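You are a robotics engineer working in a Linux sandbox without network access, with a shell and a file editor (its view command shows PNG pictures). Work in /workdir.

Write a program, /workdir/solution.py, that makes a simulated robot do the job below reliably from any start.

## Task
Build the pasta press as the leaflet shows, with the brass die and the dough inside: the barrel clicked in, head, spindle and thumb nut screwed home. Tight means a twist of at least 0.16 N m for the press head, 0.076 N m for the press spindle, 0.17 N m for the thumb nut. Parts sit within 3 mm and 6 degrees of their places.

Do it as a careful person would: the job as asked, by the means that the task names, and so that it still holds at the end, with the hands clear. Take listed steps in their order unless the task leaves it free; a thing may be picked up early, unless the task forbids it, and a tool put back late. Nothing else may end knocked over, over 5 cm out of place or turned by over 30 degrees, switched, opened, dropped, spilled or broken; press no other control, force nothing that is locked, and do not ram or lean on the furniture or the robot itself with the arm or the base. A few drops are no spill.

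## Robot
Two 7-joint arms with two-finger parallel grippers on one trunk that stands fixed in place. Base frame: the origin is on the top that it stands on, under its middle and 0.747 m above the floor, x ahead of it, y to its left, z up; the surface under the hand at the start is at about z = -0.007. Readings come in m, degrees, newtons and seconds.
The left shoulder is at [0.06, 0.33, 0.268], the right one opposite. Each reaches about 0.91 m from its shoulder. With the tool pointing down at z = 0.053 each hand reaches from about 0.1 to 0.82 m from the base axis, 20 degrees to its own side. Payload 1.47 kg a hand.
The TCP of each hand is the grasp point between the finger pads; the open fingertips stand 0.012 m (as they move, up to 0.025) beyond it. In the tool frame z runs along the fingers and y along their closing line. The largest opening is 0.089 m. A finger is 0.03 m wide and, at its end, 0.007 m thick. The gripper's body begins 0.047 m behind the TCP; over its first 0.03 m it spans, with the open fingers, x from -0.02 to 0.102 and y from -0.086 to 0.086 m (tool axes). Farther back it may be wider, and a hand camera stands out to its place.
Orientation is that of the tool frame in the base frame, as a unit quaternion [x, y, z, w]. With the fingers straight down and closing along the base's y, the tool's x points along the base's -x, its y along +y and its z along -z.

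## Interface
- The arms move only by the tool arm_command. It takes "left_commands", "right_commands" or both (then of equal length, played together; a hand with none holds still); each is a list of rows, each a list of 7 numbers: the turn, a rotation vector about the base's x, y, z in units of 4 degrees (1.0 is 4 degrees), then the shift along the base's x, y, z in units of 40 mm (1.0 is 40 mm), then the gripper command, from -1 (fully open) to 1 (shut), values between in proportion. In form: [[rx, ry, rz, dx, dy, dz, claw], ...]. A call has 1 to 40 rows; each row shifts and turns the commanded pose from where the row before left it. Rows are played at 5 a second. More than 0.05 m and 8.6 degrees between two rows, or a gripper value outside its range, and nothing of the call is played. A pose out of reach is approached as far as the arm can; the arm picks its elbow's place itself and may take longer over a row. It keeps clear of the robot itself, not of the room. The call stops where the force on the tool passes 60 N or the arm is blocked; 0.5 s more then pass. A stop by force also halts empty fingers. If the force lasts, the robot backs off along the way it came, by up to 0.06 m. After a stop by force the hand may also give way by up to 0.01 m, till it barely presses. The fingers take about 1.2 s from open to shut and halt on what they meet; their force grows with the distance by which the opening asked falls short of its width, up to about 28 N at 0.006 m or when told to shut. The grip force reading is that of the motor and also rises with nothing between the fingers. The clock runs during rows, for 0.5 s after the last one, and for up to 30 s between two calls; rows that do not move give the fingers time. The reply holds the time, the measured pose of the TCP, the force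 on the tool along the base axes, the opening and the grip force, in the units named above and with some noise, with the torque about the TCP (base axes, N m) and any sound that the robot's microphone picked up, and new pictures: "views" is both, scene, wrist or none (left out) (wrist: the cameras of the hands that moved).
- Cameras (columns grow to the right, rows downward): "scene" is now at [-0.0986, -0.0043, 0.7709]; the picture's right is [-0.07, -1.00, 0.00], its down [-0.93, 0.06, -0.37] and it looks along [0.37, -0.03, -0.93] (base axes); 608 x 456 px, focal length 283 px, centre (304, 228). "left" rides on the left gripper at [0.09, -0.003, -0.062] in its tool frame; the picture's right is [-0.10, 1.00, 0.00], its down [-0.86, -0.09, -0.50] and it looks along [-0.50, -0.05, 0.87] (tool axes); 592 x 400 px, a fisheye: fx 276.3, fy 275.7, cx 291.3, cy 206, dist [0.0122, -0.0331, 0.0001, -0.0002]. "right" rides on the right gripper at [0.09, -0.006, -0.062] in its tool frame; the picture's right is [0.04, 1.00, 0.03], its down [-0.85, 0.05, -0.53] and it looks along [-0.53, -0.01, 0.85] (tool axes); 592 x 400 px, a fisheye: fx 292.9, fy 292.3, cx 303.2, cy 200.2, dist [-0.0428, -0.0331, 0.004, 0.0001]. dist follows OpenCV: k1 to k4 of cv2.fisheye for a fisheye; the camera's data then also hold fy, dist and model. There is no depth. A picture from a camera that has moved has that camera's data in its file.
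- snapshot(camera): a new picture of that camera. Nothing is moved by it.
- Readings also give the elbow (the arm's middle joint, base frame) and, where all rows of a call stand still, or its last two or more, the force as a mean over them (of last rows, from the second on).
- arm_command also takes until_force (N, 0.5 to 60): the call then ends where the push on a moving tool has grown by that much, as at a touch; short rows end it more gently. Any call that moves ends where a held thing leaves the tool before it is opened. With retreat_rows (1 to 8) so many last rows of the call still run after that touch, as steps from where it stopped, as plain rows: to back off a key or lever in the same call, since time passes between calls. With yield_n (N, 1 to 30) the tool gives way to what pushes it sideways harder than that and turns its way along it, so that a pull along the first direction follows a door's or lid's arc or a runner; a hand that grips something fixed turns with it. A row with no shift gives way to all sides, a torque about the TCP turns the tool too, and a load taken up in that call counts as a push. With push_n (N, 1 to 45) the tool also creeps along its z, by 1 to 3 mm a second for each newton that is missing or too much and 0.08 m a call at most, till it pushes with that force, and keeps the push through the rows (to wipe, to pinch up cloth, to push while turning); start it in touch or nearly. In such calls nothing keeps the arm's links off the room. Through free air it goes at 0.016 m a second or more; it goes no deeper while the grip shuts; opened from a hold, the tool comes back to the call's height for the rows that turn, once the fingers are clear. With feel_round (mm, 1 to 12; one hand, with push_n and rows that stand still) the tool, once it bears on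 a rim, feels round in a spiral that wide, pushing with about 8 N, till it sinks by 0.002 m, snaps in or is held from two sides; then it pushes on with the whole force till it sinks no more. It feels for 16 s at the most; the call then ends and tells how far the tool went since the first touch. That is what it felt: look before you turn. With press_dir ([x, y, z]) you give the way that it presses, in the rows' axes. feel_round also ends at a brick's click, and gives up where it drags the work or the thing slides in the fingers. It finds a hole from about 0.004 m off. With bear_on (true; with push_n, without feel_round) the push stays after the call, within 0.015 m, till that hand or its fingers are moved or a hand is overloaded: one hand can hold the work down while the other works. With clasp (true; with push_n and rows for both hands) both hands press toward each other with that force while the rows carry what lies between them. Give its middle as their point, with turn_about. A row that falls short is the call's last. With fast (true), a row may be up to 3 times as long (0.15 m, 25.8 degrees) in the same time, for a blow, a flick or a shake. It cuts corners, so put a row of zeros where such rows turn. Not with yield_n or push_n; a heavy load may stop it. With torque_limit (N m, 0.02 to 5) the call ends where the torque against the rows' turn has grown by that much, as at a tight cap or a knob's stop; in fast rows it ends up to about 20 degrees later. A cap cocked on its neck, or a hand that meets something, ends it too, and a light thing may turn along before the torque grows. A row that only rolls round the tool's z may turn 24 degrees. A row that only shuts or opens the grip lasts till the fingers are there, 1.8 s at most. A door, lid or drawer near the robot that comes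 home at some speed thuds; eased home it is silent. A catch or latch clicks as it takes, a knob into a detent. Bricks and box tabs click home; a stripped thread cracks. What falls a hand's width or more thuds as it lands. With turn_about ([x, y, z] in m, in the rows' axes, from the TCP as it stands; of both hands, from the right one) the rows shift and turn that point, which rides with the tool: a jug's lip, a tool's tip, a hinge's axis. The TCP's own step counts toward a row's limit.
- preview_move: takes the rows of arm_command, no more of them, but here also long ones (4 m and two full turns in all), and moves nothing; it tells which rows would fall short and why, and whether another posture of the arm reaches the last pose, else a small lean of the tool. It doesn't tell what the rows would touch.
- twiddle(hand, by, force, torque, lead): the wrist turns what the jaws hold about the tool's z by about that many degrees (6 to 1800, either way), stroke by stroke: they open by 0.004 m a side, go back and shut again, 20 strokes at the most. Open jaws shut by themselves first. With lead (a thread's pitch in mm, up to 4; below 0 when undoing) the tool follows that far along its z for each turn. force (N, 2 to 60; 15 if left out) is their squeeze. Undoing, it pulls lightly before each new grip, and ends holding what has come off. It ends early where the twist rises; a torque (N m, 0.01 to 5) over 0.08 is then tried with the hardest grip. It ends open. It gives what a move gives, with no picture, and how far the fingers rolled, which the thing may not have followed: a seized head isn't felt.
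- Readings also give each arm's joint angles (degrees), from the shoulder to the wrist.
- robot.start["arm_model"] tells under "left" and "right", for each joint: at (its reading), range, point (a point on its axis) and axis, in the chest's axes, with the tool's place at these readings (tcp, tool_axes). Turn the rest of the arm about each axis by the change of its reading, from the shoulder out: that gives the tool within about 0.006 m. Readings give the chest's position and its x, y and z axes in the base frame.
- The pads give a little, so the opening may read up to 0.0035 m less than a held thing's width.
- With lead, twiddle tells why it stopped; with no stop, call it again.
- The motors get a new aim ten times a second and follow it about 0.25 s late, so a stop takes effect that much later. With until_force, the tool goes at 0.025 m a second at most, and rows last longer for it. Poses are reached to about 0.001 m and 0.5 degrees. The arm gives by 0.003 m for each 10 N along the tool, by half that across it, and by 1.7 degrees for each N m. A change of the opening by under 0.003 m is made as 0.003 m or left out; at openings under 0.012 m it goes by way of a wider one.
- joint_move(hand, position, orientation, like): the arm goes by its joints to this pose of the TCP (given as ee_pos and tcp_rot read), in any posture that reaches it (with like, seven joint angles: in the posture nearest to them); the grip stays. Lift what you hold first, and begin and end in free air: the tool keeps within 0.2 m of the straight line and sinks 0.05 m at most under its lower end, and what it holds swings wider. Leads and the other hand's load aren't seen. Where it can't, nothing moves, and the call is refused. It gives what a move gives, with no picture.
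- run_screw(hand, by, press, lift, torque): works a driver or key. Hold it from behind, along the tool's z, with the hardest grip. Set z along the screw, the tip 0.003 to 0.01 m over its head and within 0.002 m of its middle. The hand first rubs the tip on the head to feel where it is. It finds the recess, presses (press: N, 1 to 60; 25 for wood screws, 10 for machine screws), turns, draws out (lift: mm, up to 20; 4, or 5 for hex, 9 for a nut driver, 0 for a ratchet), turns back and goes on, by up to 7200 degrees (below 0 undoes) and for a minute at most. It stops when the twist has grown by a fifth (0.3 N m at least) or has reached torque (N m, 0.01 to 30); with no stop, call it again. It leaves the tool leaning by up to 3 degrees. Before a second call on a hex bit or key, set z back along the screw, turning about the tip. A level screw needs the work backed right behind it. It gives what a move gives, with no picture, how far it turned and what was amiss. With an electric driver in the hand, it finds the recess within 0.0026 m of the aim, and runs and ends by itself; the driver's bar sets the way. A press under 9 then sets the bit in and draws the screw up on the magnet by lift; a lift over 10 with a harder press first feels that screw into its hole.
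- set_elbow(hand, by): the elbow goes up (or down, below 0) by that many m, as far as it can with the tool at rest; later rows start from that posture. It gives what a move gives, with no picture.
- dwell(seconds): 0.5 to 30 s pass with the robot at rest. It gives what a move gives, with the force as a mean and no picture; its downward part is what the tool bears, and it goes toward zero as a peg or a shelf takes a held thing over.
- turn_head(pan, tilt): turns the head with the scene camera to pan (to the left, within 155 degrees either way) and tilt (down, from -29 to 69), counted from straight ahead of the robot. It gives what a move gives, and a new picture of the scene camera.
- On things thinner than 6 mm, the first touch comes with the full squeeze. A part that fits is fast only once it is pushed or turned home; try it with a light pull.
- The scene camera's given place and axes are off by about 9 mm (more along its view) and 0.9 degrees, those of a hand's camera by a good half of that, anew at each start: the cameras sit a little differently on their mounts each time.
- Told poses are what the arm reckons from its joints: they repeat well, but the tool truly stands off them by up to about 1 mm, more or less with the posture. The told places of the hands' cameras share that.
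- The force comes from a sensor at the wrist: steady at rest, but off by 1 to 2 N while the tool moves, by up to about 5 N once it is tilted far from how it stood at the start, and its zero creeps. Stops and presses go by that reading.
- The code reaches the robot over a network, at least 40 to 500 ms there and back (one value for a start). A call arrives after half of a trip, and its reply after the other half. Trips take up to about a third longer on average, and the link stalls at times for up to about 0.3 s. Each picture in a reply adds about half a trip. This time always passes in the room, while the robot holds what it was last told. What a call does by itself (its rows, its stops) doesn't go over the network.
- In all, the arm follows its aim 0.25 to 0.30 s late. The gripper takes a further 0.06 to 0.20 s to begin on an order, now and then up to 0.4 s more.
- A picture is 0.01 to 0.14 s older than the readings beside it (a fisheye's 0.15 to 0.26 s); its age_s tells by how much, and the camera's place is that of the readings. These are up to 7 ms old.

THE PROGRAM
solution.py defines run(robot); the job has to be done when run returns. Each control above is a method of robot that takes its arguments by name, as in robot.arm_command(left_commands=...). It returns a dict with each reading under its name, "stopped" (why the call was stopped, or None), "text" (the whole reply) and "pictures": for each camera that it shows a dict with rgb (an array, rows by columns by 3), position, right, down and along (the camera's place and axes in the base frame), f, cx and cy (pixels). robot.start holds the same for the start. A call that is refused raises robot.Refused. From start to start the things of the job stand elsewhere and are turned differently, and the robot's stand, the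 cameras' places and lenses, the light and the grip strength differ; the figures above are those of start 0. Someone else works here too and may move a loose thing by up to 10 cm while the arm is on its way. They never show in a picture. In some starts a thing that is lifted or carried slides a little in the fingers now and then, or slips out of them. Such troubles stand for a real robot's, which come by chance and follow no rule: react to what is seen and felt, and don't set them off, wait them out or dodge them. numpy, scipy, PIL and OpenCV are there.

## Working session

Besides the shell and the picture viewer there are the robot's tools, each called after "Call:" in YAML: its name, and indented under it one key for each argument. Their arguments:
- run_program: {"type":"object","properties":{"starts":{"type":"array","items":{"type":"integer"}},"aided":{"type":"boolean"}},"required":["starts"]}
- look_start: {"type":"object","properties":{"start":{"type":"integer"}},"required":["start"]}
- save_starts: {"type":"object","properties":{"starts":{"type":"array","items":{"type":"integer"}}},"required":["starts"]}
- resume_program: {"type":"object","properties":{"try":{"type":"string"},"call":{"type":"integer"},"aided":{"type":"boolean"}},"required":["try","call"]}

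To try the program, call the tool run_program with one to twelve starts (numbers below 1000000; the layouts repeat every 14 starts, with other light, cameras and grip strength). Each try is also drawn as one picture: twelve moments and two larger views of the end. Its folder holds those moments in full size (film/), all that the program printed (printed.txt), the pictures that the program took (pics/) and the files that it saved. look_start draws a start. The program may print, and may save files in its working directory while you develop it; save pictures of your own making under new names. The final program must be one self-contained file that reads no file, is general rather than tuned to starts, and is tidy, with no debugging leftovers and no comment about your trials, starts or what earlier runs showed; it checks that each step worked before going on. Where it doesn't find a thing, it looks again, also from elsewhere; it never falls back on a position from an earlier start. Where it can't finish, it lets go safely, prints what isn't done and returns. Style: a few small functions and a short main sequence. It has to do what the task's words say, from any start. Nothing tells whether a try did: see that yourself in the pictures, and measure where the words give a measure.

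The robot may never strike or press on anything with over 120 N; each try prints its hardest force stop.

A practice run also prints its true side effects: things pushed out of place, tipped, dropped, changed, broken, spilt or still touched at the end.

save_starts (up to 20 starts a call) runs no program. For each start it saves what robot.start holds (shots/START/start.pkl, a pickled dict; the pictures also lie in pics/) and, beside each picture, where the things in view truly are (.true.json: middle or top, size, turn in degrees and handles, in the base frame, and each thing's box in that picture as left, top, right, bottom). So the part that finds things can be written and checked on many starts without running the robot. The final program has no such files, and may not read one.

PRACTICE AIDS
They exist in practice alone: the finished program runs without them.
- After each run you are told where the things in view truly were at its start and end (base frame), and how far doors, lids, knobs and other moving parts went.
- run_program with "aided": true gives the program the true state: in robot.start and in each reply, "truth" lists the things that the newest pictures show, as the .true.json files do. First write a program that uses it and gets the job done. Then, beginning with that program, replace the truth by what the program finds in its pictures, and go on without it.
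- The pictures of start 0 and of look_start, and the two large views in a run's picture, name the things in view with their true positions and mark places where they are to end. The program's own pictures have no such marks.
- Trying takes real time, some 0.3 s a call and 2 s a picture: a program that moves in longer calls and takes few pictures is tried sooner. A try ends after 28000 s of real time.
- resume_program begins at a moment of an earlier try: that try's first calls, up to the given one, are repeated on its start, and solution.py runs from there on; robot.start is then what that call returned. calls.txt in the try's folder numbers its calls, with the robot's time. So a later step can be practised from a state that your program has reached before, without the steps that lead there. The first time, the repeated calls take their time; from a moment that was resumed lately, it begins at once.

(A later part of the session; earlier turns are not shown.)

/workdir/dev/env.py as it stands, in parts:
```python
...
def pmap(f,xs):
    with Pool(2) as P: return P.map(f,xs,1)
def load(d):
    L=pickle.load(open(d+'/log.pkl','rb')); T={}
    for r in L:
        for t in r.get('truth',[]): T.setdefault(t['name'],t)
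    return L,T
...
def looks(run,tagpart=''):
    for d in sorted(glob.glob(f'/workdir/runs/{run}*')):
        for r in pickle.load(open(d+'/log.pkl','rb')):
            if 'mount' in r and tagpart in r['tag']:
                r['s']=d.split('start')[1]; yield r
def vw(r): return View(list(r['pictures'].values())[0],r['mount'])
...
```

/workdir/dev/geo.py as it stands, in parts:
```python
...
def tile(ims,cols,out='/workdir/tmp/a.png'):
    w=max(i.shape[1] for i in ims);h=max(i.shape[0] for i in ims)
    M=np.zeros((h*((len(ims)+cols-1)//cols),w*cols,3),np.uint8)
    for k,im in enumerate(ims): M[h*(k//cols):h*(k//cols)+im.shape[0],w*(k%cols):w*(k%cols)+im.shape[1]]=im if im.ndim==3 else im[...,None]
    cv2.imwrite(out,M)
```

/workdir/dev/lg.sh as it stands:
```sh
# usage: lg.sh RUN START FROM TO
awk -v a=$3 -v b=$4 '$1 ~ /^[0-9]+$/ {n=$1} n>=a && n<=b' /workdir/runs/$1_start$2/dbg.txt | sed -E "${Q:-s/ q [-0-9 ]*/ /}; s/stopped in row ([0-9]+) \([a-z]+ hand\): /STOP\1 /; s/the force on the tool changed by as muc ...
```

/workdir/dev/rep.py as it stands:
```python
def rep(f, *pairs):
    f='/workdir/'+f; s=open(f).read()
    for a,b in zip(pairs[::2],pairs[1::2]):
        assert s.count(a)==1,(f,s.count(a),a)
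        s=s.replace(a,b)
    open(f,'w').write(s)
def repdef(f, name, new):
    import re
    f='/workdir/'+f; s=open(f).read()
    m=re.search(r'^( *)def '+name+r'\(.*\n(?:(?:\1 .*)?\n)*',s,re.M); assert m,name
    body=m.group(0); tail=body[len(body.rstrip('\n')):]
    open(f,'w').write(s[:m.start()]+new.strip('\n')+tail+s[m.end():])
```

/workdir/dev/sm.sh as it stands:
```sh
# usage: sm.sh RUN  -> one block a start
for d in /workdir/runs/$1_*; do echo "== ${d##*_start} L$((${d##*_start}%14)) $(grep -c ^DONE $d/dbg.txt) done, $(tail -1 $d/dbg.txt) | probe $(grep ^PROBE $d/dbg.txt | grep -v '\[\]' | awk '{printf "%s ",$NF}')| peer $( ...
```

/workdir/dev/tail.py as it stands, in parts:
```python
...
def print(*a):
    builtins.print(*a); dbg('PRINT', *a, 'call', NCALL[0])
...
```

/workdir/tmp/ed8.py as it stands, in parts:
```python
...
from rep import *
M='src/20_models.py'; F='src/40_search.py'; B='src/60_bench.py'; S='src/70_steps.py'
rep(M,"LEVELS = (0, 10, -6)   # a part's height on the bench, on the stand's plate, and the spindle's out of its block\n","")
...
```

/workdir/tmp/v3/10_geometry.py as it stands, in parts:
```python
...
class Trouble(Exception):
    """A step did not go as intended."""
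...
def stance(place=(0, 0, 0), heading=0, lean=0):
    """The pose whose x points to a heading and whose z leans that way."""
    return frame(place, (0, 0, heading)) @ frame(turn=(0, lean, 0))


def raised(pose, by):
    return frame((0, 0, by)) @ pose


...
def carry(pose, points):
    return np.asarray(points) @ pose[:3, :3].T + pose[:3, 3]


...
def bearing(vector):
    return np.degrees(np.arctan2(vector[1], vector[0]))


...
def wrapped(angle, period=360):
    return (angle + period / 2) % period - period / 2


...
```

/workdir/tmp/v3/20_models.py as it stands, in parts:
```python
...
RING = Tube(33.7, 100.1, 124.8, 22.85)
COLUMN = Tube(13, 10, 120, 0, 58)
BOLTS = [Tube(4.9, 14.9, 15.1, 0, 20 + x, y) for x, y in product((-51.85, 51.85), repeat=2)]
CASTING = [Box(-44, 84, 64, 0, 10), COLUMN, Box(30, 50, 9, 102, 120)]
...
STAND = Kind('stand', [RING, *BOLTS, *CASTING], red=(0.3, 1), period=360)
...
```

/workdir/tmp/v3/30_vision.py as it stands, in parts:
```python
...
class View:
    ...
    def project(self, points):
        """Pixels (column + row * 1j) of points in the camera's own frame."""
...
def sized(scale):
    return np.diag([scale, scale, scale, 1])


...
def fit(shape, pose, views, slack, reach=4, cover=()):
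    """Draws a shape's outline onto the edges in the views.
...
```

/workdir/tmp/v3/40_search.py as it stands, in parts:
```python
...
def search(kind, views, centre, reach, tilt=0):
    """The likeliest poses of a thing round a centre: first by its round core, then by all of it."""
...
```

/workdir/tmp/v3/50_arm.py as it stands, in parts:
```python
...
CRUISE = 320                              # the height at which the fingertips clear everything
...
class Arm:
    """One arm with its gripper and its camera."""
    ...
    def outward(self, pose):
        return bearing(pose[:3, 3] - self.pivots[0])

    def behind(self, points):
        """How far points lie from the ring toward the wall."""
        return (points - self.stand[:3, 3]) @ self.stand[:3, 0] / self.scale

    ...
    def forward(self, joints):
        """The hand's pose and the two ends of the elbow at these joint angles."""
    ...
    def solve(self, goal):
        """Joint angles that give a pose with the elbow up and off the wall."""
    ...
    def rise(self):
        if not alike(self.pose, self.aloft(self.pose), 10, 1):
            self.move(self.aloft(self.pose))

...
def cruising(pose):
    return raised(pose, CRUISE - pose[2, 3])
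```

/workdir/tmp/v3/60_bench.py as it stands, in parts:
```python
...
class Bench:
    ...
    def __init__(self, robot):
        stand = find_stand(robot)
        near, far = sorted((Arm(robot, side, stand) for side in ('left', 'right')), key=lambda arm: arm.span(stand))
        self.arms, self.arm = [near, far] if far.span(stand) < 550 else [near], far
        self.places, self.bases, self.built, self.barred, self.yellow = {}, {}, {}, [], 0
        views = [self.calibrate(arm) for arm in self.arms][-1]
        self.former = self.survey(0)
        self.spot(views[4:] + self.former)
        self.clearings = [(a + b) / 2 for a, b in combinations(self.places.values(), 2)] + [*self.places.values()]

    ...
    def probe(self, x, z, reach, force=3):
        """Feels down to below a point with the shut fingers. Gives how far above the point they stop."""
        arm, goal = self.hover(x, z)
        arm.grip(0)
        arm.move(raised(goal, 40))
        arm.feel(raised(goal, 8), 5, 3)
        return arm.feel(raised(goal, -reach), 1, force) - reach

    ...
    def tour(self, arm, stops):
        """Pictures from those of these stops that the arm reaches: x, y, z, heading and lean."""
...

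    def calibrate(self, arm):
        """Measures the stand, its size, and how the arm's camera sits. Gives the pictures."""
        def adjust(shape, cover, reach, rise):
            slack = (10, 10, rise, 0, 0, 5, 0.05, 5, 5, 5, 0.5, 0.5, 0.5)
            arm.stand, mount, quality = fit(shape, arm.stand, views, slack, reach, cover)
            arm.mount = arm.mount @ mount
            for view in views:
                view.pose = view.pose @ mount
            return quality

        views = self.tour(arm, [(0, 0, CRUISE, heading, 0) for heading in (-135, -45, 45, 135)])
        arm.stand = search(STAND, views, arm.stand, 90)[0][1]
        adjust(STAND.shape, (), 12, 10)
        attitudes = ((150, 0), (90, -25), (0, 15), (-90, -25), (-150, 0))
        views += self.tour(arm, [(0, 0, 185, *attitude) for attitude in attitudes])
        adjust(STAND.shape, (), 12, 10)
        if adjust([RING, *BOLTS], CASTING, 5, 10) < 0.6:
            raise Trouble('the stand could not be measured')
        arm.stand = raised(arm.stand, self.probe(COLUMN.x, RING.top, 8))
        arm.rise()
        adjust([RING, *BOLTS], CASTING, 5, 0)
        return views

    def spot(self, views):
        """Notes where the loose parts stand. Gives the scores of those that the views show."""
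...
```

```bash
cd /workdir && grep -E "^(CAL|DONE|PROBE)" runs/033_start150/dbg.txt | cut -c1-150; grep -E "^(CAL)" runs/0{31,33}_*/dbg.txt | cut -c1-150
```

```text
PROBE [] 1.8
CAL left (527.8 356.4 -6.4 h134.1 t0.0) S 1.068
DONE barrel (527.8 356.4 81.2 h-135.9 t0.0) TRUE 526 356 z81..173 yaw -135 tilt 0
PROBE brass die 0.1
DONE brass die (527.8 356.4 85.5 h-135.9 t0.0) TRUE 526 355 z85..103 yaw 99 tilt 0
PROBE dough -0.4
DONE dough (527.8 356.4 102.6 h-135.9 t0.0) TRUE 525 355 z103..140 yaw 120 tilt 0
PROBE piston 21.6
DONE piston (527.8 356.4 141.0 h-135.9 t0.0) TRUE 526 356 z141..163 yaw 44 tilt 0
PROBE head 1.6
DONE head (527.8 356.4 157.0 h-135.9 t0.0) TRUE 526 357 z193..224 yaw 36 tilt 0
PROBE spindle 2.6
DONE spindle (526.8 355.9 154.9 h172.4 t0.0) TRUE 526 356 z162..268 yaw 172 tilt 0
DONE crank (539.2 433.7 231.8 h80.9 t8.0) TRUE 532 399 z230..295 yaw 82 tilt 9
PROBE thumb nut 2.7
PROBE thumb nut 2.8
PROBE thumb nut 2.7
runs/031_start100/dbg.txt:CAL right (198.8 -25.9 -8.2 h-3.7 t0.0) S 1.057
runs/031_start100/dbg.txt:CAL left (199.0 -26.7 -7.2 h-3.8 t0.0) S 1.054
runs/031_start104/dbg.txt:CAL right (195.6 -355.2 -9.0 h6.5 t0.0) S 1.036
runs/031_start105/dbg.txt:CAL right (206.0 -23.2 -2.3 h0.9 t0.0) S 1.045
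runs/031_start105/dbg.txt:CAL left (206.2 -23.5 -2.3 h0.8 t0.0) S 1.047
runs/031_start107/dbg.txt:CAL right (206.1 -11.2 -3.4 h-0.0 t0.0) S 1.028
runs/031_start107/dbg.txt:CAL left (205.2 -11.3 -3.0 h-0.1 t0.0) S 1.026
runs/031_start109/dbg.txt:CAL right (207.7 -3.8 -3.7 h2.8 t0.0) S 0.998
runs/031_start109/dbg.txt:CAL left (207.9 -4.2 -4.6 h2.8 t0.0) S 1.003
runs/031_start111/dbg.txt:CAL right (204.1 -355.7 -9.3 h6.1 t0.0) S 1.017
runs/031_start112/dbg.txt:CAL right (205.5 -31.4 -6.5 h-1.5 t0.0) S 1.059
runs/031_start112/dbg.txt:CAL left (205.6 -31.3 -6.5 h-1.5 t0.0) S 1.062
runs/031_start115/dbg.txt:CAL right (186.8 -18.7 -0.4 h-3.2 t0.0) S 1.002
runs/031_start115/dbg.txt:CAL left (186.7 -18.6 -0.3 h-2.8 t0.0) S 1.003
runs/031_start120/dbg.txt:CAL right (191.4 -41.5 -5.8 h-6.5 t0.0) S 1.043
runs/031_start120/dbg.txt:CAL left (190.9 -42.0 -4.8 h-6.7 t0.0) S 1.044
runs/031_start127/dbg.txt:CAL left (500.9 349.5 -9.5 h132.5 t0.0) S 0.954
runs/031_start145/dbg.txt:CAL left (492.6 392.2 -9.2 h137.8 t0.0) S 1.047
runs/031_start150/dbg.txt:CAL left (527.3 355.8 -8.1 h133.4 t0.0) S 1.082
runs/033_start100/dbg.txt:CAL right (198.8 -25.9 -8.0 h-3.8 t0.0) S 1.058
runs/033_start100/dbg.txt:CAL left (199.0 -26.8 -7.0 h-3.8 t0.0) S 1.053
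runs/033_start102/dbg.txt:CAL right (202.6 -29.2 -10.1 h-4.0 t0.0) S 0.931
runs/033_start102/dbg.txt:CAL left (202.7 -29.8 -9.4 h-4.0 t0.0) S 0.928
runs/033_start104/dbg.txt:CAL right (195.7 -355.3 -9.2 h6.6 t0.0) S 1.038
runs/033_start105/dbg.txt:CAL right (205.9 -23.2 -2.2 h0.8 t0.0) S 1.046
runs/033_start105/dbg.txt:CAL left (206.1 -23.5 -2.4 h0.7 t0.0) S 1.047
runs/033_start107/dbg.txt:CAL right (206.3 -11.3 -3.1 h-0.1 t0.0) S 1.025
runs/033_start107/dbg.txt:CAL left (205.3 -11.3 -3.5 h-0.1 t0.0) S 1.028
runs/033_start111/dbg.txt:CAL right (204.2 -355.7 -8.5 h6.3 t0.0) S 1.013
runs/033_start112/dbg.txt:CAL right (205.5 -31.6 -6.7 h-1.6 t0.0) S 1.061
runs/033_start112/dbg.txt:CAL left (205.5 -31.3 -7.0 h-1.4 t0.0) S 1.064
runs/033_start115/dbg.txt:CAL right (186.9 -18.7 0.0 h-3.1 t0.0) S 0.999
runs/033_start115/dbg.txt:CAL left (186.7 -18.5 -0.8 h-2.7 t0.0) S 1.007
runs/033_start120/dbg.txt:CAL right (191.3 -41.5 -5.8 h-6.5 t0.0) S 1.044
runs/033_start120/dbg.txt:CAL left (190.8 -42.0 -5.4 h-6.7 t0.0) S 1.045
runs/033_start127/dbg.txt:CAL left (500.7 349.6 -9.2 h132.7 t0.0) S 0.952
runs/033_start145/dbg.txt:CAL left (492.6 392.2 -9.4 h137.8 t0.0) S 1.047
runs/033_start150/dbg.txt:CAL left (527.8 356.4 -6.4 h134.1 t0.0) S 1.068
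```

```bash
cd /workdir; for d in runs/03[13]_*; do echo -n "${d#runs/} $(grep '^CAL' $d/dbg.txt | tail -1 | awk '{print $NF}') : "; awk '/^STEP dough/{f=1} /^STEP piston/{f=0} f' $d/dbg.txt | grep -E "take/grip|fetch/move|enter/feel" | grep -oE " w[0-9.]+ [0-9.]+" | tr '\n' ';'; echo; done; cat runs/033_start115/printed.txt | head; ls runs/033_start115
```

```text
031_start100 1.054 :  w49.9 0.1; w30.1 5.7; w30.1 5.5; w30.1 5.9;
031_start104 1.036 :  w49.3 0.1; w49.3 0.1; w30.1 5.3; w30.1 5.2; w30.1 5.9; w30.1 5.3;
031_start105 1.047 :  w49.9 0.1; w49.9 0.1; w30.4 4.8; w30.4 5.1; w30.4 5.1;
031_start107 1.026 :  w49.3 0.0; w30.0 5.3; w30.0 4.7; w30.0 5.1;
031_start109 1.003 :  w48.0 0.0; w28.8 6.2; w28.8 6.0; w28.8 5.9; w28.8 6.3;
031_start111 1.017 : 
031_start112 1.062 :  w50.4 0.1; w30.8 5.9; w30.4 5.3; w30.4 5.4; w30.4 6.0;
031_start115 1.003 : 
031_start120 1.044 : 
031_start127 0.954 :  w46.0 0.1; w27.6 5.5; w27.6 5.9; w27.6 5.4;
031_start145 1.047 :  w49.2 0.1; w30.5 5.2; w30.5 5.0; w30.5 5.5;
031_start150 1.082 :  w50.8 0.1; w31.7 4.4; w31.7 4.6; w31.7 4.7; w31.7 4.9;
033_start100 1.053 :  w49.3 0.2; w30.1 5.7; w30.1 6.0; w30.1 5.6; w30.1 6.3;
033_start102 0.928 :  w45.2 0.1; w26.8 4.9; w26.8 5.3; w26.8 5.4;
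033_start104 1.038 :  w49.3 0.0; w49.3 0.0; w30.4 4.9; w30.4 5.5; w30.4 5.1;
033_start105 1.047 :  w49.9 0.0; w30.4 5.2; w30.4 5.2; w30.4 5.3;
033_start107 1.028 :  w49.3 0.0; w29.5 6.1; w29.5 5.8; w29.5 5.8;
033_start111 1.013 :  w48.8 0.0; w29.1 5.2; w29.1 5.2; w28.8 5.0;
033_start112 1.064 :  w50.4 0.0; w30.8 5.4; w30.8 5.1; w30.8 5.3; w30.8 5.3;
033_start115 1.007 :  w48.4 0.0; w29.2 5.5; w48.8 0.1; w28.0 2.6; w28.0 2.9; w28.0 2.0;
033_start120 1.045 :  w49.2 0.0; w30.4 5.0; w30.4 4.6; w30.4 5.1;
033_start127 0.952 :  w46.0 0.1; w27.6 5.2; w27.6 5.2; w27.6 6.3;
033_start145 1.047 :  w49.2 0.1; w30.5 4.7; w30.5 4.5; w30.5 5.1;
033_start150 1.068 :  w50.0 0.0; w31.1 5.9; w31.1 4.6; w31.1 4.9; w31.1 5.2;
barrel: it is not where it was
dough: it slipped out of the fingers
calls.txt
dbg.txt
film
film.png
log.pkl
pics
printed.txt
solution.py
```

```bash
cd /workdir && X=zzz W=150 sh dev/lg.sh 033 150 0 45 | grep -v "travel/swing\|rise/move"
```

```text
8 tour/move l t30 (531.6 365.8 319.5 h-131.1 t-0.3) F 0.33 0.07 0.22 w88.7 0.0 
9 tour/move l t31 (531.0 364.9 320.2 h-130.6 t0.1) F 0.09 0.08 0.28 w88.7 0.0 
10 look/rest l t32 (531.0 364.9 320.3 h-130.6 t0.1) F 0.06 0.06 0.34 w88.7 0.0 L1
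13 tour/move l t37 (530.7 365.5 319.8 h-40.9 t-0.4) F 0.4 -0.01 0.23 w88.7 0.1 
14 look/rest l t38 (530.8 365.5 319.9 h-40.9 t-0.4) F 0.39 -0.03 0.16 w88.7 0.1 L2
17 tour/move l t43 (531.3 364.5 320.0 h49.0 t-0.4) F 0.3 0.17 0.03 w88.7 0.1 
18 look/rest l t44 (531.3 364.6 320.0 h49.0 t-0.4) F 0.28 0.2 -0.03 w88.7 0.0 L3
21 tour/move l t48 (531.1 365.6 320.6 h139.5 t-0.0) F -0.09 0.24 0.2 w88.7 0.0 
22 look/rest l t50 (531.1 365.6 320.6 h139.5 t-0.0) F -0.08 0.27 0.15 w88.7 0.0 L4
26 tour/move l t63 (528.9 354.9 184.4 h92.6 t-25.0) F 1.25 -0.22 0.11 w88.7 0.0 
27 look/rest l t64 (529.0 354.8 184.5 h92.6 t-25.0) F 1.2 -0.33 0.46 w88.7 0.0 L5
31 tour/move l t72 (528.9 355.4 184.3 h2.8 t15.1) F -0.37 0.54 -0.3 w88.7 0.0 
32 tour/move l t73 (529.4 353.1 184.7 h3.3 t15.1) F -0.72 0.52 0.32 w88.7 0.0 
33 look/rest l t74 (529.4 353.1 184.8 h3.3 t15.1) F -0.79 0.57 0.24 w88.7 0.1 L6
37 grip/rest l t82 (484.8 401.4 319.9 h9.5 t-0.1) F 0.18 -0.11 -0.12 w0.0 18.1 
38 probe/move l t84 (483.7 400.8 165.6 h9.4 t0.0) F 0.2 0.11 -0.43 w0.0 18.1 
39 probe/feel l t87 (484.6 402.2 134.2 h9.4 t0.0) F 0.26 -0.1 -0.01 w0.0 17.4 
40 probe/feel l t89 (484.6 400.8 127.8 h9.4 t0.0) F 0.0 -0.3 0.5 w0.0 18.2 STOP9 force
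PROBE [] 1.8
CAL left (527.8 356.4 -6.4 h134.1 t0.0) S 1.068
42 grip/rest l t94 (484.3 401.7 319.9 h9.5 t-0.1) F 0.16 -0.12 -0.03 w88.7 0.1 
45 tour/move l t100 (527.4 356.2 320.2 h-146.9 t0.3) F 0.21 -0.06 0.11 w88.7 0.1 
```

```bash
cd /workdir
X=zzz Q=s/zzz// W=170 sh dev/lg.sh 033 150 22 34; echo; X=zzz Q=s/zzz// W=170 sh dev/lg.sh 031 150 20 48 | grep "look/\|REF\|PREV"
```

```text
22 look/rest l t50 (531.1 365.6 320.6 h139.5 t-0.0) F -0.08 0.27 0.15 w88.7 0.0 q -8 -1 4 99 0 82 135 L4
23 travel/swing l t59 (636.9 309.7 361.1 h104.1 t3.0) F 0.0 0.3 0.0 w88.7 0.0 q -5 25 9 57 0 97 107 
24 travel/swing l t60 (529.4 354.0 320.4 h93.1 t-24.9) F 0.9 -0.1 0.2 w88.7 0.2 q 1 1 9 99 -24 86 106 
26 tour/move l t63 (528.9 354.9 184.4 h92.6 t-25.0) F 1.25 -0.22 0.11 w88.7 0.0 q 0 4 8 116 -27 66 114 
27 look/rest l t64 (529.0 354.8 184.5 h92.6 t-25.0) F 1.2 -0.33 0.46 w88.7 0.0 q 0 4 8 116 -27 66 114 L5
28 rise/move l t66 (529.1 354.4 320.5 h92.7 t-25.1) F 0.79 0.12 0.44 w88.7 0.0 q 1 0 8 99 -24 86 106 
29 travel/swing l t69 (529.8 354.0 320.7 h2.8 t15.1) F -0.9 0.6 -0.1 w88.7 0.0 q -4 14 1 78 0 102 0 
31 tour/move l t72 (528.9 355.4 184.3 h2.8 t15.1) F -0.37 0.54 -0.3 w88.7 0.0 q -4 14 1 100 0 80 0 
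32 tour/move l t73 (529.4 353.1 184.7 h3.3 t15.1) F -0.72 0.52 0.32 w88.7 0.0 q -4 14 1 100 0 80 0 
33 look/rest l t74 (529.4 353.1 184.8 h3.3 t15.1) F -0.79 0.57 0.24 w88.7 0.1 q -4 14 1 100 0 80 0 L6
34 rise/move l t77 (528.9 353.7 320.5 h3.3 t15.1) F -0.89 0.36 0.51 w88.7 0.1 q -4 13 1 78 0 102 0 

22 look/rest l t55 (526.6 354.0 185.6 h152.8 t-0.2) F -0.12 0.03 0.22 w88.7 0.1 q -10 0 7 119 0 60 150 L5
27 look/rest l t63 (526.4 354.2 185.2 h92.9 t-24.8) F 1.26 -0.23 0.37 w88.7 0.1 q -2 4 12 117 -27 66 115 L6
32 look/rest l t72 (526.9 353.8 184.3 h2.9 t15.1) F -0.85 0.63 0.07 w88.7 0.1 q 6 14 -10 101 2 80 -1 L7
37 look/rest l t81 (526.3 354.7 185.4 h-87.0 t-24.9) F -0.82 0.25 0.27 w88.7 0.1 q -6 4 -9 116 27 67 -115 L8
42 look/rest l t89 (526.9 354.1 185.2 h-147.2 t-0.1) F -0.11 -0.23 0.02 w88.7 0.1 q 0 0 -2 119 0 60 -150 L9
```

```bash
cd /workdir && sed -n 292,302p runs/033_start115/calls.txt | cut -c1-300; cat tmp/t41.py | head -40; cat tmp/t13.py | head -30
```

```text
292 620.5 s arm_command
293 625.4 s arm_command
294 626.7 s arm_command
295 628.1 s arm_command
296 630.2 s arm_command
297 631.5 s arm_command
298 634.1 s arm_command
299 635.9 s arm_command
300 637.8 s arm_command
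301 639.7 s arm_command
302 642.6 s arm_command
exec(open('/workdir/tmp/t13.py').read().split('def one')[0])
def one(d):
    b=mk(d); row=[]; t=time.time(); st=b.arm.stand
    for k in PARTS:
        pl=b.places.pop(k); o=next(b.grasps(k,pl,True),None)
        if o is None: row.append('NONE')
        else:
            arm,g=o; e=next(b.entries(arm,k,inv(g)@arm.stand@pl))
            row.append(desc(*o)+'>'+desc(*e)[5:]+' d%d'%norm(pl[:2,3]))
        b.built[k]=raised(inv(st)@b.seats(b.arms[0],k)[-1],k.heights[2]-k.heights[1])
    return '%2d '%(int(d.split('start')[1])%14)+'|'.join(' '.join(r.split()) for r in row)
if __name__=='__main__':
    for t in pmap(one,SURV[1:]): print(t)
exec(open('/workdir/dev/env.py').read())
class R: pass
def mk(d):
    L,T=load(d); C=pickle.load(open('/workdir/tmp/cals.pkl','rb'))[d]
    r=R(); r.start=L[0]; b=Bench.__new__(Bench); b.arms=[Arm(r,h,C[h][0]) for h in C]; st=b.arms[0].stand; b.arm=b.arms[0]
    b.places={k:inv(st)@true_pose(k,T,st) for k in PARTS+[SPARE]}; b.built={}; b.bases={SPINDLE:b.places[SPINDLE]}
    b.clearings=[(a + c) / 2 for a, c in combinations(b.places.values(), 2)] + [*b.places.values()]
    return b
def desc(arm,g): return '%s%3d %4d %3d e%2d'%(arm.side[0],arm.span(g),wrapped(bearing(g[:,0])-arm.outward(g)),round(-np.degrees(np.arcsin(g[2,0]))),arm.effort(g))
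def one(d):
    b=mk(d); row=[]; t=time.time(); st=b.arm.stand
    for k in PARTS:
        pl=b.places.pop(k); o=next(b.grasps(k,pl,True),None)
        if o is None: row.append('      NONE       ')
        else:
            arm,g=o
            row.append(desc(*o)+(' x%d'%(inv(arm.stand@pl)@g)[0,3] if k is CRANK else ''))
        b.built[k]=raised(inv(st)@b.seats(b.arms[0],k)[-1],k.heights[2]-k.heights[1])
    return '%2d '%(int(d.split('start')[1])%14)+'|'.join(row)+' %ds'%(time.time()-t)
if __name__=='__main__':
    for t in pmap(one,SURV[1:]): print(t)
```

```bash
cd /workdir && cat > tmp/t60.py <<'EOF'
exec(open('/workdir/dev/env.py').read())
class R: pass
L=pickle.load(open('runs/033_start150/log.pkl','rb')); r=R(); r.start=L[0]
st=[x['stand'] for x in L if 'stand' in x]
for s in (st[4],st[-1]):
  arm=Arm(r,'left',s); print(s[:3,3],bearing(s[:,0]),arm.scale, arm.behind(arm.pivots[0]))
  for h,l in ((150, 0), (90, -25), (0, 15), (-90, -25), (-150, 0)):
    goal=stance((*s[:2,3],185),arm.outward(s)+h,l)
    for p in np.linspace(goal,cruising(goal),3):
        try: q=arm.solve(p); print(h,l,p[2,3],q,arm.behind(arm.forward(q)[1]))
        except Trouble:
            tb=sys.exc_info()[2].tb_next.tb_frame.f_locals; q=tb['joints']; print(h,l,p[2,3],'FAIL',q,tb['misses'](q))
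EOF
OMP_NUM_THREADS=1 python tmp/t60.py
```

```text
[529.3172 354.3209   1.6935] 137.7342112359434 1.0133098588971934 331.30237911226413
150 0 185.0 FAIL [ -7.0981   1.2723   4.2007 118.6481  -0.1196  60.131  150.0962] [ 0.0967 -0.0276 -0.0294  0.0313 -0.1405  0.      0.      1.5298  0.084 ]
150 0 252.5 FAIL [-38.871   -1.7193  35.4757 110.4496   1.0383  70.9857 149.1879] [ 0.0649 -0.0381 -0.0078 -0.0033 -0.1124  0.      0.      2.1742  0.7095]
150 0 320.0 FAIL [-49.3913  -2.3016  45.4053  99.6485   1.6383  81.9879 148.6958] [ 0.0353 -0.0372  0.0013 -0.0246 -0.0756  0.0001  0.      2.1041  0.9081]
90 -25 185.0 [  7.7075   4.872    1.5087 116.3803 -26.846   66.816  114.642 ] [258.7436 313.2809]
90 -25 252.5 [  3.7974   1.7777   6.1612 109.1383 -25.2684  76.4172 110.519 ] [271.784 325.227]
90 -25 320.0 [  0.6176   1.0268  10.0188  99.319  -24.4848  86.2863 106.6226] [274.7864 327.2239]
0 15 185.0 [  8.1442  14.6242 -12.4407 100.3175   2.8028  80.4153  -2.2109] [224.4929 296.5212]
0 15 252.5 [  7.4715  12.9944 -11.9272  91.3274   2.2594  90.9575  -1.8334] [231.3928 303.7552]
0 15 320.0 [ -1.1947  13.8772  -2.1117  78.774    0.4218 102.3571  -0.34  ] [233.9158 305.2449]
-90 -25 185.0 FAIL [   8.2902    5.453   -24.1295  116.0954   28.862    67.8004 -116.1322] [ 0.1418  0.0021 -0.0523 -0.2006 -0.0241  0.0007  0.      1.7651 -0.4826]
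-90 -25 252.5 FAIL [ -23.8122    1.8721    8.2168  109.0575   24.8082   76.3287 -110.1621] [ 0.1647 -0.0285 -0.0286 -0.2374  0.0326  0.0002  0.      3.6452  0.1643]
-90 -25 320.0 FAIL [ -40.5235    1.1631   24.4595   99.2906   23.8489   86.09   -106.1266] [ 0.1094 -0.0495 -0.0023 -0.1571  0.0782  0.0001  0.      4.0314  0.4892]
-150 0 185.0 FAIL [  -7.1043    1.2716    4.2062  118.6489   -0.1191   60.131  -149.9015] [ 0.0967 -0.0276 -0.0294 -0.106  -0.0973  0.      0.      1.5302  0.0841]
-150 0 252.5 FAIL [ -38.8898   -1.7206   35.4931  110.4505    1.0401   70.9857 -150.8107] [ 0.0648 -0.0381 -0.0078 -0.0989 -0.0533  0.      0.      2.1742  0.7099]
-150 0 320.0 FAIL [ -49.4131   -2.3036   45.425    99.6494    1.6408   81.9878 -151.3033] [ 0.0352 -0.0372  0.0013 -0.0777 -0.0164  0.0001  0.      2.104   0.9085]
[527.8456 356.4343  -6.3602] 134.0815749553392 1.0679227692172513 306.8372483652644
150 0 185.0 [ -4.1973   0.9625   0.9972 119.0133  -0.0148  60.0266 150.0092] [257.9554 333.5567]
150 0 252.5 [-13.2876  -1.7001   9.9478 110.7683   0.3087  70.9253 149.7565] [265.6452 341.4097]
150 0 320.0 [-18.7005  -1.9383  15.1709  99.9553   0.5098  81.934  149.5915] [265.5446 341.5276]
90 -25 185.0 [ 11.8695   4.6287  -3.0195 116.7047 -26.4851  66.6291 114.4219] [236.424  296.6799]
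90 -25 252.5 [  9.9935   1.5131  -0.3653 109.446  -25.0804  76.3149 110.4233] [249.3609 308.5417]
90 -25 320.0 [ 16.432    0.7523  -6.1934  99.6381 -24.2444  86.1649 106.4873] [252.0676 310.3856]
0 15 185.0 [  8.3614  14.3835 -12.9515 100.6719   2.8688  80.3249  -2.2688] [205.4879 282.0972]
0 15 252.5 [  8.0403  12.7487 -12.8435  91.6985   2.3841  90.8708  -1.9416] [211.9748 288.9444]
0 15 320.0 [  6.9812  13.8232 -12.3068  79.1793   2.418  102.2981  -1.9569] [209.0094 286.5056]
-90 -25 185.0 [  -6.3779    4.7209   -9.2326  116.594    27.4621   67.0719 -115.1475] [253.9581 341.8266]
-90 -25 252.5 FAIL [ -19.4531    1.5611    3.4632  109.3948   24.9887   76.3311 -110.3511] [ 0.0836 -0.0129 -0.0146 -0.1207  0.0147  0.0001  0.      1.8757  0.0693]
-90 -25 320.0 FAIL [ -29.8527    0.8098   13.2827   99.5902   24.1341   86.1699 -106.3998] [ 0.0736 -0.02   -0.0008 -0.1093  0.0341  0.      0.      2.1934  0.2657]
-150 0 185.0 [  -4.2001    0.9618    0.9992  119.0141   -0.0142   60.0266 -149.9884] [257.9583 333.5605]
-150 0 252.5 [ -13.2955   -1.7008    9.9548  110.7691    0.3095   70.9253 -150.2414] [265.6467 341.4123]
-150 0 320.0 [ -18.7091   -1.9392   15.1784   99.9561    0.5107   81.934  -150.4064] [265.5457 341.53  ]
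```

```bash
cd /workdir && cat > tmp/t61.py <<'EOF'
exec(open('/workdir/dev/env.py').read())
def one(d):
    L=[r for r in pickle.load(open(d+'/log.pkl','rb')) if 'mount' in r]; out=[]
    for h in ('left','right'):
        M=[r for r in L if h in r['pictures']]
        if not M: continue
        fin=M[-1]['stand']; V=[vw(r) for r in M[:4]]; s0=M[0]['stand']; t=time.time()
        o='%s %s S%.3f '%(d[-12:],h[0],norm(fin[:,0]))
        for S in (0.95,1,1.06):
            sc,p=search(STAND,V,s0@sized(S),90)[0]
            p,m,q=fit(STAND.shape,p,V,(10, 10, 10, 0, 0, 5, 0.05, 5, 5, 5, 0.5, 0.5, 0.5),12)
            o+='| %.2f q%.2f dxy%.1f dz%5.1f dh%4.1f dS%6.3f '%(sc,q,norm((p-fin)[:2,3]),(p-fin)[2,3],wrapped(bearing(p[:,0])-bearing(fin[:,0])),norm(p[:,0])-norm(fin[:,0]))
        out.append(o+'%ds'%(time.time()-t))
    return '\n'.join(out)
if __name__=='__main__':
    for t in pmap(one,sorted(glob.glob('runs/033_*'))): print(t)
EOF
OMP_NUM_THREADS=1 python tmp/t61.py
```

```text
033_start100 l S1.053 | 0.19 q0.38 dxy1.7 dz 11.3 dh 3.1 dS-0.099 | 0.21 q0.73 dxy0.1 dz  7.0 dh 0.2 dS-0.026 | 0.20 q0.73 dxy0.1 dz  3.4 dh 0.2 dS-0.014 16s
033_start100 r S1.058 | 0.15 q0.32 dxy0.9 dz  4.1 dh 2.8 dS-0.100 | 0.15 q0.73 dxy0.2 dz 10.9 dh 0.5 dS-0.046 | 0.15 q0.73 dxy0.2 dz  7.5 dh 0.4 dS-0.035 16s
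033_start102 l S0.928 | 0.35 q0.71 dxy0.3 dz  4.1 dh-0.1 dS-0.009 | 0.18 q0.71 dxy0.3 dz  1.3 dh-0.1 dS-0.002 | 0.12 q0.29 dxy6.3 dz -2.3 dh 2.7 dS 0.094 16s
033_start102 r S0.931 | 0.36 q0.74 dxy0.1 dz  4.6 dh-0.1 dS 0.022 | 0.19 q0.74 dxy0.1 dz  1.7 dh-0.1 dS 0.030 | 0.12 q0.42 dxy4.2 dz  3.4 dh-0.1 dS 0.084 16s
033_start104 r S1.038 | 0.16 q0.74 dxy0.1 dz  7.0 dh-0.4 dS-0.006 | 0.16 q0.74 dxy0.1 dz  3.2 dh-0.4 dS 0.007 | 0.20 q0.74 dxy0.1 dz -0.8 dh-0.4 dS 0.019 16s
033_start105 l S1.047 | 0.12 q0.77 dxy0.8 dz  3.2 dh-0.2 dS-0.027 | 0.16 q0.77 dxy0.5 dz -0.3 dh-0.2 dS-0.015 | 0.16 q0.77 dxy0.3 dz -4.2 dh-0.2 dS-0.004 16s
033_start105 r S1.046 | 0.16 q0.35 dxy4.2 dz  0.3 dh 2.6 dS-0.049 | 0.20 q0.69 dxy0.1 dz  1.0 dh 0.1 dS 0.008 | 0.36 q0.70 dxy0.4 dz -3.0 dh 0.1 dS 0.021 17s
033_start107 l S1.028 | 0.20 q0.75 dxy0.3 dz  5.2 dh-0.3 dS-0.017 | 0.21 q0.75 dxy0.2 dz  1.7 dh-0.3 dS-0.006 | 0.19 q0.75 dxy0.2 dz -2.0 dh-0.3 dS 0.006 16s
033_start107 r S1.025 | 0.18 q0.39 dxy1.1 dz  1.7 dh-0.3 dS-0.064 | 0.31 q0.74 dxy0.1 dz -0.3 dh 0.6 dS 0.021 | 0.47 q0.74 dxy0.2 dz -4.2 dh 0.6 dS 0.033 16s
033_start111 r S1.013 | 0.20 q0.67 dxy0.2 dz  9.7 dh-0.0 dS-0.015 | 0.34 q0.67 dxy0.2 dz  6.4 dh-0.0 dS-0.005 | 0.25 q0.67 dxy0.2 dz  2.8 dh-0.0 dS 0.007 17s
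033_start112 l S1.064 | 0.14 q0.38 dxy1.3 dz  6.3 dh 1.1 dS-0.102 | 0.20 q0.72 dxy0.3 dz  4.8 dh-0.0 dS-0.018 | 0.22 q0.72 dxy0.2 dz  1.0 dh-0.0 dS-0.006 16s
033_start112 r S1.061 | 0.16 q0.32 dxy2.0 dz  4.2 dh-0.0 dS-0.056 | 0.20 q0.37 dxy1.9 dz  6.8 dh 1.4 dS-0.064 | 0.31 q0.71 dxy0.2 dz  4.7 dh 0.3 dS 0.027 16s
033_start115 l S1.007 | 0.20 q0.67 dxy0.2 dz  0.1 dh-0.6 dS 0.006 | 0.34 q0.68 dxy0.2 dz -3.9 dh-0.6 dS 0.019 | 0.31 q0.68 dxy0.3 dz -7.4 dh-0.6 dS 0.030 17s
033_start115 r S0.999 | 0.25 q0.75 dxy0.2 dz -1.0 dh 0.1 dS 0.011 | 0.36 q0.75 dxy0.3 dz -4.5 dh 0.2 dS 0.022 | 0.26 q0.75 dxy0.5 dz -8.1 dh 0.2 dS 0.033 17s
033_start120 l S1.045 | 0.22 q0.74 dxy0.8 dz  7.2 dh 0.2 dS-0.028 | 0.38 q0.74 dxy0.6 dz  3.7 dh 0.2 dS-0.017 | 0.43 q0.75 dxy0.4 dz  0.1 dh 0.2 dS-0.005 17s
033_start120 r S1.044 | 0.13 q0.28 dxy3.2 dz -1.4 dh-10.4 dS-0.080 | 0.18 q0.72 dxy0.4 dz  0.7 dh-0.1 dS-0.015 | 0.19 q0.73 dxy0.3 dz -2.8 dh-0.1 dS-0.004 16s
033_start127 l S0.952 | 0.24 q0.71 dxy0.3 dz  2.9 dh-0.1 dS-0.019 | 0.21 q0.71 dxy0.2 dz  0.2 dh-0.1 dS-0.011 | 0.15 q0.32 dxy3.1 dz  6.1 dh-0.8 dS 0.038 17s
033_start145 l S1.047 | 0.17 q0.37 dxy0.2 dz  9.9 dh-1.3 dS-0.085 | 0.24 q0.74 dxy0.1 dz 10.9 dh 0.0 dS-0.004 | 0.41 q0.74 dxy0.0 dz  7.0 dh 0.0 dS 0.008 16s
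033_start150 l S1.068 | 0.23 q0.38 dxy0.7 dz  7.1 dh-0.4 dS-0.111 | 0.16 q0.37 dxy2.6 dz  8.1 dh 3.7 dS-0.055 | 0.18 q0.71 dxy0.3 dz  5.0 dh-0.4 dS-0.010 16s
```

```bash
cd /workdir && awk '/^STEP spindle/{f=1} /^STEP crank/{f=0} f' runs/033_start104/dbg.txt | grep -E "screw|PROBE|PULL|caught|enter/feel" | grep -v "swing\|look" | sed 's/ q [-0-9 ]*/ /' | cut -c1-330
```

```text
296 install/enter/feel r t691 (196.0 -355.9 230.0 h-13.6 t0.1) F 0.11 0.44 -0.9 w26.4 28.0 
297 enter/caught/feel r t692 (195.8 -355.9 230.2 h-29.3 t0.2) F 0.18 0.24 -0.85 w26.4 27.9 
298 enter/caught/feel r t694 (195.5 -356.2 229.9 h-45.5 t0.3) F 0.2 0.42 -0.97 w26.4 27.7 
299 enter/caught/feel r t695 (195.6 -356.2 230.2 h-61.5 t0.3) F 0.09 0.27 -0.82 w26.4 28.3 
300 caught/holds_fast/feel r t697 (195.6 -356.1 232.1 h-61.5 t0.3) F 0.06 0.34 -0.91 w26.4 28.0 
301 caught/holds_fast/feel r t700 (195.5 -355.9 239.6 h-61.5 t0.3) F 0.14 0.29 -0.98 w26.4 28.0 
PULL spindle False
303 install/enter/feel r t719 (194.8 -355.4 227.4 h-61.8 t0.4) F 5.1 0.5 -1.0 w26.4 27.9 stopped in row 2 (right hand): the force on the tool changed by as much as was asked; the commanded pose now lies on the row's line, as far along as t
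304 enter/caught/feel r t720 (195.8 -355.4 226.8 h-77.1 t0.8) F 14.34 0.91 -2.89 w26.4 28.3 stopped in row 4 (right hand): the force on the tool changed by as much as was asked; the commanded pose now lies on the row's line, as far along as t
305 enter/caught/feel r t722 (195.8 -355.2 226.6 h-92.8 t0.6) F 1.78 0.36 -2.17 w26.4 27.9 
306 enter/caught/feel r t723 (195.8 -355.2 226.3 h-109.1 t0.7) F 2.54 0.67 -2.65 w26.4 28.3 
307 caught/holds_fast/feel r t725 (195.9 -355.2 226.3 h-109.0 t0.8) F 2.4 -0.37 -7.37 w26.4 28.1 
308 caught/holds_fast/feel r t726 (195.9 -355.2 226.3 h-109.0 t0.7) F 0.2 0.2 -3.8 w26.4 27.9 stopped in row 4 (right hand): the force on the tool changed by as much as was asked; the commanded pose now lies on the row's line, as far along as t
PULL spindle True
314 screw/grip/rest r t734 (196.2 -355.3 320.0 h-70.6 t0.2) F -0.08 0.47 0.66 w40.3 0.0 
315 screw/lower/move r t736 (195.2 -355.1 279.5 h-70.6 t-0.2) F 0.1 0.46 0.42 w40.3 0.0 
316 screw/lower/feel r t738 (195.0 -355.2 229.2 h-70.6 t-0.2) F 0.25 0.25 0.61 w40.0 0.2 
318 screw/grip/rest r t742 (195.0 -355.5 229.5 h-70.5 t-0.1) F 0.75 0.75 0.64 w40.3 0.1 
319 install/screw_spindle/screw r t811 (199.1 -356.3 214.6 h-155.3 t-2.2) F 0.2 0.4 0.6 w59.2 0.1 stops so far: 1 stopped: the arm was blocked (arm near the robot's body); the commanded pose is now the measured one fingers rolled: 940.0 strokes: 7
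321 screw/let_go/move r t815 (199.1 -356.5 259.6 h-155.3 t-2.1) F 0.16 0.35 0.69 w73.3 0.0 stops so far: 1
326 screw/probe/move r t823 (195.9 -355.3 295.1 h-10.7 t-0.4) F 0.34 0.52 0.19 w0.0 22.3 stops so far: 1
327 screw/probe/feel r t826 (195.5 -355.5 263.8 h-10.2 t0.3) F 0.07 0.48 0.74 w0.0 22.7 stops so far: 1
328 screw/probe/feel r t828 (195.8 -355.6 258.9 h-10.7 t0.3) F -0.2 0.5 1.0 w0.0 21.9 stops so far: 1 stopped in row 9 (right hand): the force on the tool changed by as much as was asked; the commanded pose now lies on the row's line, as far along as t
PROBE spindle 3.4
332 screw/grip/rest r t834 (195.3 -355.4 319.6 h-70.6 t0.1) F 0.25 0.44 0.61 w40.8 0.1 stops so far: 1
333 screw/lower/move r t836 (196.1 -355.2 259.4 h-70.6 t0.2) F 0.17 0.63 0.35 w40.8 0.0 stops so far: 1
334 screw/lower/feel r t839 (196.2 -355.3 209.0 h-70.6 t0.1) F 0.05 0.55 0.8 w40.8 0.1 stops so far: 1
336 screw/grip/rest r t843 (195.9 -355.4 209.1 h-70.4 t-0.3) F -0.02 0.35 0.81 w40.3 0.1 stops so far: 1
337 install/screw_spindle/screw r t867 (196.1 -355.1 205.6 h-76.2 t-0.4) F 0.17 0.4 0.51 w39.7 0.1 stops so far: 1 fingers rolled: 146.0 strokes: 3 stopped: the twist at the wrist rose to the torque asked for
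339 screw/let_go/move r t871 (196.0 -355.2 250.2 h-76.2 t-0.4) F 0.24 0.34 0.72 w53.6 0.1 stops so far: 1
344 screw/probe/move r t878 (196.2 -355.4 295.5 h-10.7 t-0.2) F 0.3 0.47 0.19 w0.0 22.2 stops so far: 1
345 screw/probe/feel r t880 (194.9 -355.3 262.9 h-10.2 t0.1) F 0.23 0.67 0.68 w0.0 22.7 stops so far: 1
346 screw/probe/feel r t883 (195.1 -355.1 255.9 h-10.7 t0.5) F 0.0 0.6 1.1 w0.0 22.7 stops so far: 1 stopped in row 11 (right hand): the force on the tool changed by as much as was asked; the commanded pose now lies on the row's line, as far along as 
PROBE spindle 0.4
```

```bash
cd /workdir && python - <<'EOF'
exec(open('dev/rep.py').read())
repdef('src/60_bench.py','calibrate','''
    def calibrate(self, arm):
        """Measures the stand, its size, and how the arm's camera sits. Gives the pictures."""
        def adjust(guesses, shape, cover=(), reach=12, rise=10):
            slack = (10, 10, rise, 0, 0, 5, 0.05, 5, 5, 5, 0.5, 0.5, 0.5)
            fits = [fit(shape, guess, views, slack, reach, cover) for guess in guesses]
            arm.stand, mount, quality = max(fits, key=lambda entry: entry[2])
            arm.mount = arm.mount @ mount
            for view in views:
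                view.pose = view.pose @ mount
            return quality

        views = self.tour(arm, [(0, 0, CRUISE, heading, 0) for heading in (-135, -45, 45, 135)])
        adjust([search(STAND, views, arm.stand @ sized(scale), 90)[0][1] for scale in (0.94, 1, 1.07)], STAND.shape)
        attitudes = ((150, 0), (90, -25), (0, 15), (-45, -15), (-90, -25), (-150, 0))
        views += self.tour(arm, [(0, 0, 185, *attitude) for attitude in attitudes])
        adjust([arm.stand], STAND.shape)
        if adjust([arm.stand], [RING, *BOLTS], CASTING, 5) < 0.6:
            raise Trouble('the stand could not be measured')
        arm.stand = raised(arm.stand, self.probe(COLUMN.x, RING.top, 8))
        arm.rise()
        adjust([arm.stand], [RING, *BOLTS], CASTING, 5, rise=0)
        return views
''')
EOF
W=170 sh dev/lg.sh 033 111 466 594 | grep -v "tour/\|travel/swing\|rise/move\|lower/move\|grip/rest" | head -70
```

```text
468 fetch/move r t1133 (157.8 -606.4 130.0 h-93.8 t-0.2) F -0.36 0.53 -0.35 w38.7 0.1 
   sight thumb nut (156.9 -607.7 -8.5 h6.3 t0.0) TRUE 156 -607 z-9..6 yaw -75 tilt 0 like 0.78
471 lower/feel r t1142 (156.3 -607.4 17.0 h-93.6 t0.3) F -0.5 0.77 0.05 w38.7 0.2 
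   sight thumb nut (156.6 -607.8 -8.5 h6.3 t0.0) TRUE 156 -607 z-9..6 yaw -75 tilt 0 like 0.86
474 lower/feel r t1147 (156.7 -607.4 -3.9 h-93.7 t0.3) F -0.36 0.64 -0.07 w38.7 0.1 
   sight thumb nut (156.5 -607.6 -8.9 h6.3 t0.0) TRUE 156 -607 z-9..6 yaw -75 tilt 0 like 0.84
477 fetch/move r t1152 (156.9 -607.4 31.3 h-93.8 t0.3) F -0.4 0.7 0.0 w0.0 12.4 STOP6 the held thing left the tool
PRINT thumb nut: it slipped out of the fingers call 477
479 let_go/move r t1156 (156.9 -607.1 76.5 h-93.8 t0.3) F -0.46 0.91 0.02 w14.1 0.0 
SPOT thumb nut 165 -609 0.74; steel die 79 -238 0.50;
510 lower/feel r t1219 (166.5 -608.7 62.6 h-0.3 t-0.1) F -0.62 0.83 -0.25 w88.8 0.0 
516 lower/feel r t1236 (165.9 -608.9 61.5 h119.6 t-0.0) F -0.54 0.89 -0.23 w88.8 0.2 
522 lower/feel r t1251 (165.4 -609.4 63.3 h-120.1 t0.2) F -0.55 0.82 -0.18 w88.8 0.0 
IDENT thumb nut 0.83 (163.4 -609.2 -8.6 h6.3 t0.0) TRUE 163 -609 z-9..6 yaw -69 tilt 0
528 fetch/move r t1265 (163.0 -609.0 130.5 h-93.7 t-0.0) F -0.5 0.63 -0.44 w39.2 0.0 
   sight thumb nut (163.5 -609.4 -8.5 h6.3 t0.0) TRUE 163 -609 z-9..6 yaw -69 tilt 0 like 0.78
531 lower/feel r t1274 (164.0 -609.4 17.3 h-93.7 t-0.0) F -0.57 0.89 -0.21 w39.2 0.0 
   sight thumb nut (163.4 -609.5 -8.7 h6.3 t0.0) TRUE 163 -609 z-9..6 yaw -69 tilt 0 like 0.85
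534 lower/feel r t1279 (162.5 -609.4 -5.0 h-93.7 t-0.0) F -0.66 0.93 -0.27 w39.2 0.0 
   sight thumb nut (163.4 -609.5 -9.0 h6.3 t0.0) TRUE 163 -609 z-9..6 yaw -69 tilt 0 like 0.84
537 fetch/move r t1284 (162.6 -609.5 30.1 h-93.7 t-0.0) F -0.7 0.94 -0.82 w25.9 27.7 
   held thumb nut (162.6 -609.4 25.9 h6.3 t0.0) TRUE 162 -609 z26..41 yaw -68 tilt 0
539 hop/swing r t1287 (207.5 -582.5 29.3 h-78.7 t0.2) F -0.7 0.9 -0.7 w25.9 27.1 
540 hop/swing r t1289 (241.2 -542.7 29.3 h-63.6 t-0.1) F -0.9 0.7 -0.2 w0.0 21.4 stopped (right hand): the held thing left the tool
PRINT thumb nut: it slipped out of the fingers call 540
542 let_go/move r t1292 (241.0 -543.2 74.5 h-63.6 t-0.1) F -0.9 0.93 -0.27 w14.1 0.1 
SPOT thumb nut 244 -565 0.48; steel die 79 -238 0.50;
573 lower/feel r t1356 (244.8 -565.2 63.2 h-0.1 t0.2) F -1.08 1.0 -0.23 w88.3 0.0 
580 lower/feel r t1372 (245.4 -564.9 63.1 h119.9 t0.0) F -0.86 1.2 -0.4 w88.3 0.1 
586 lower/feel r t1389 (244.7 -565.3 62.6 h-120.3 t-0.1) F -0.92 1.1 -0.21 w88.3 0.1 
IDENT thumb nut 0.56 (241.9 -554.1 4.3 h103.5 t90.7) TRUE 243 -562 z-14..22 yaw 10 tilt 90
592 fetch/move r t1406 (243.4 -565.4 130.4 h99.7 t-48.0) F -0.74 0.37 -1.02 w39.7 0.0 
   TROUBLE in sight it is not where it was call 593 TRUE 243 -562 z-14..22 yaw 10 tilt 90
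PRINT thumb nut: it is not where it was call 593
```

```bash
cd /workdir && cat > tmp/t62.py <<'EOF'
exec(open('/workdir/dev/env.py').read())
ims=[]
for r in looks('033_start111'):
    if r['n'] in (574,581,587,593):
        ims.append(cv2.resize(vw(r).lens['rgb'][:,:,::-1].copy(),None,fx=1,fy=1))
        v=vw(r); p=v.project(carry(inv(v.pose),np.array([[243,-562,4.]])))[0]; print(r['n'],p); cv2.circle(ims[-1],(int(p.real),int(p.imag)),40,(0,255,0),1)
tile(ims,2)
EOF
OMP_NUM_THREADS=1 python tmp/t62.py
```

```text
574 (284.78756111939043+196.88960536988748j)
581 (289.7250813538896+188.26075995374248j)
587 (296.7052845764769+198.63539617665992j)
593 (285.7619038926734+266.89969998693294j)
```

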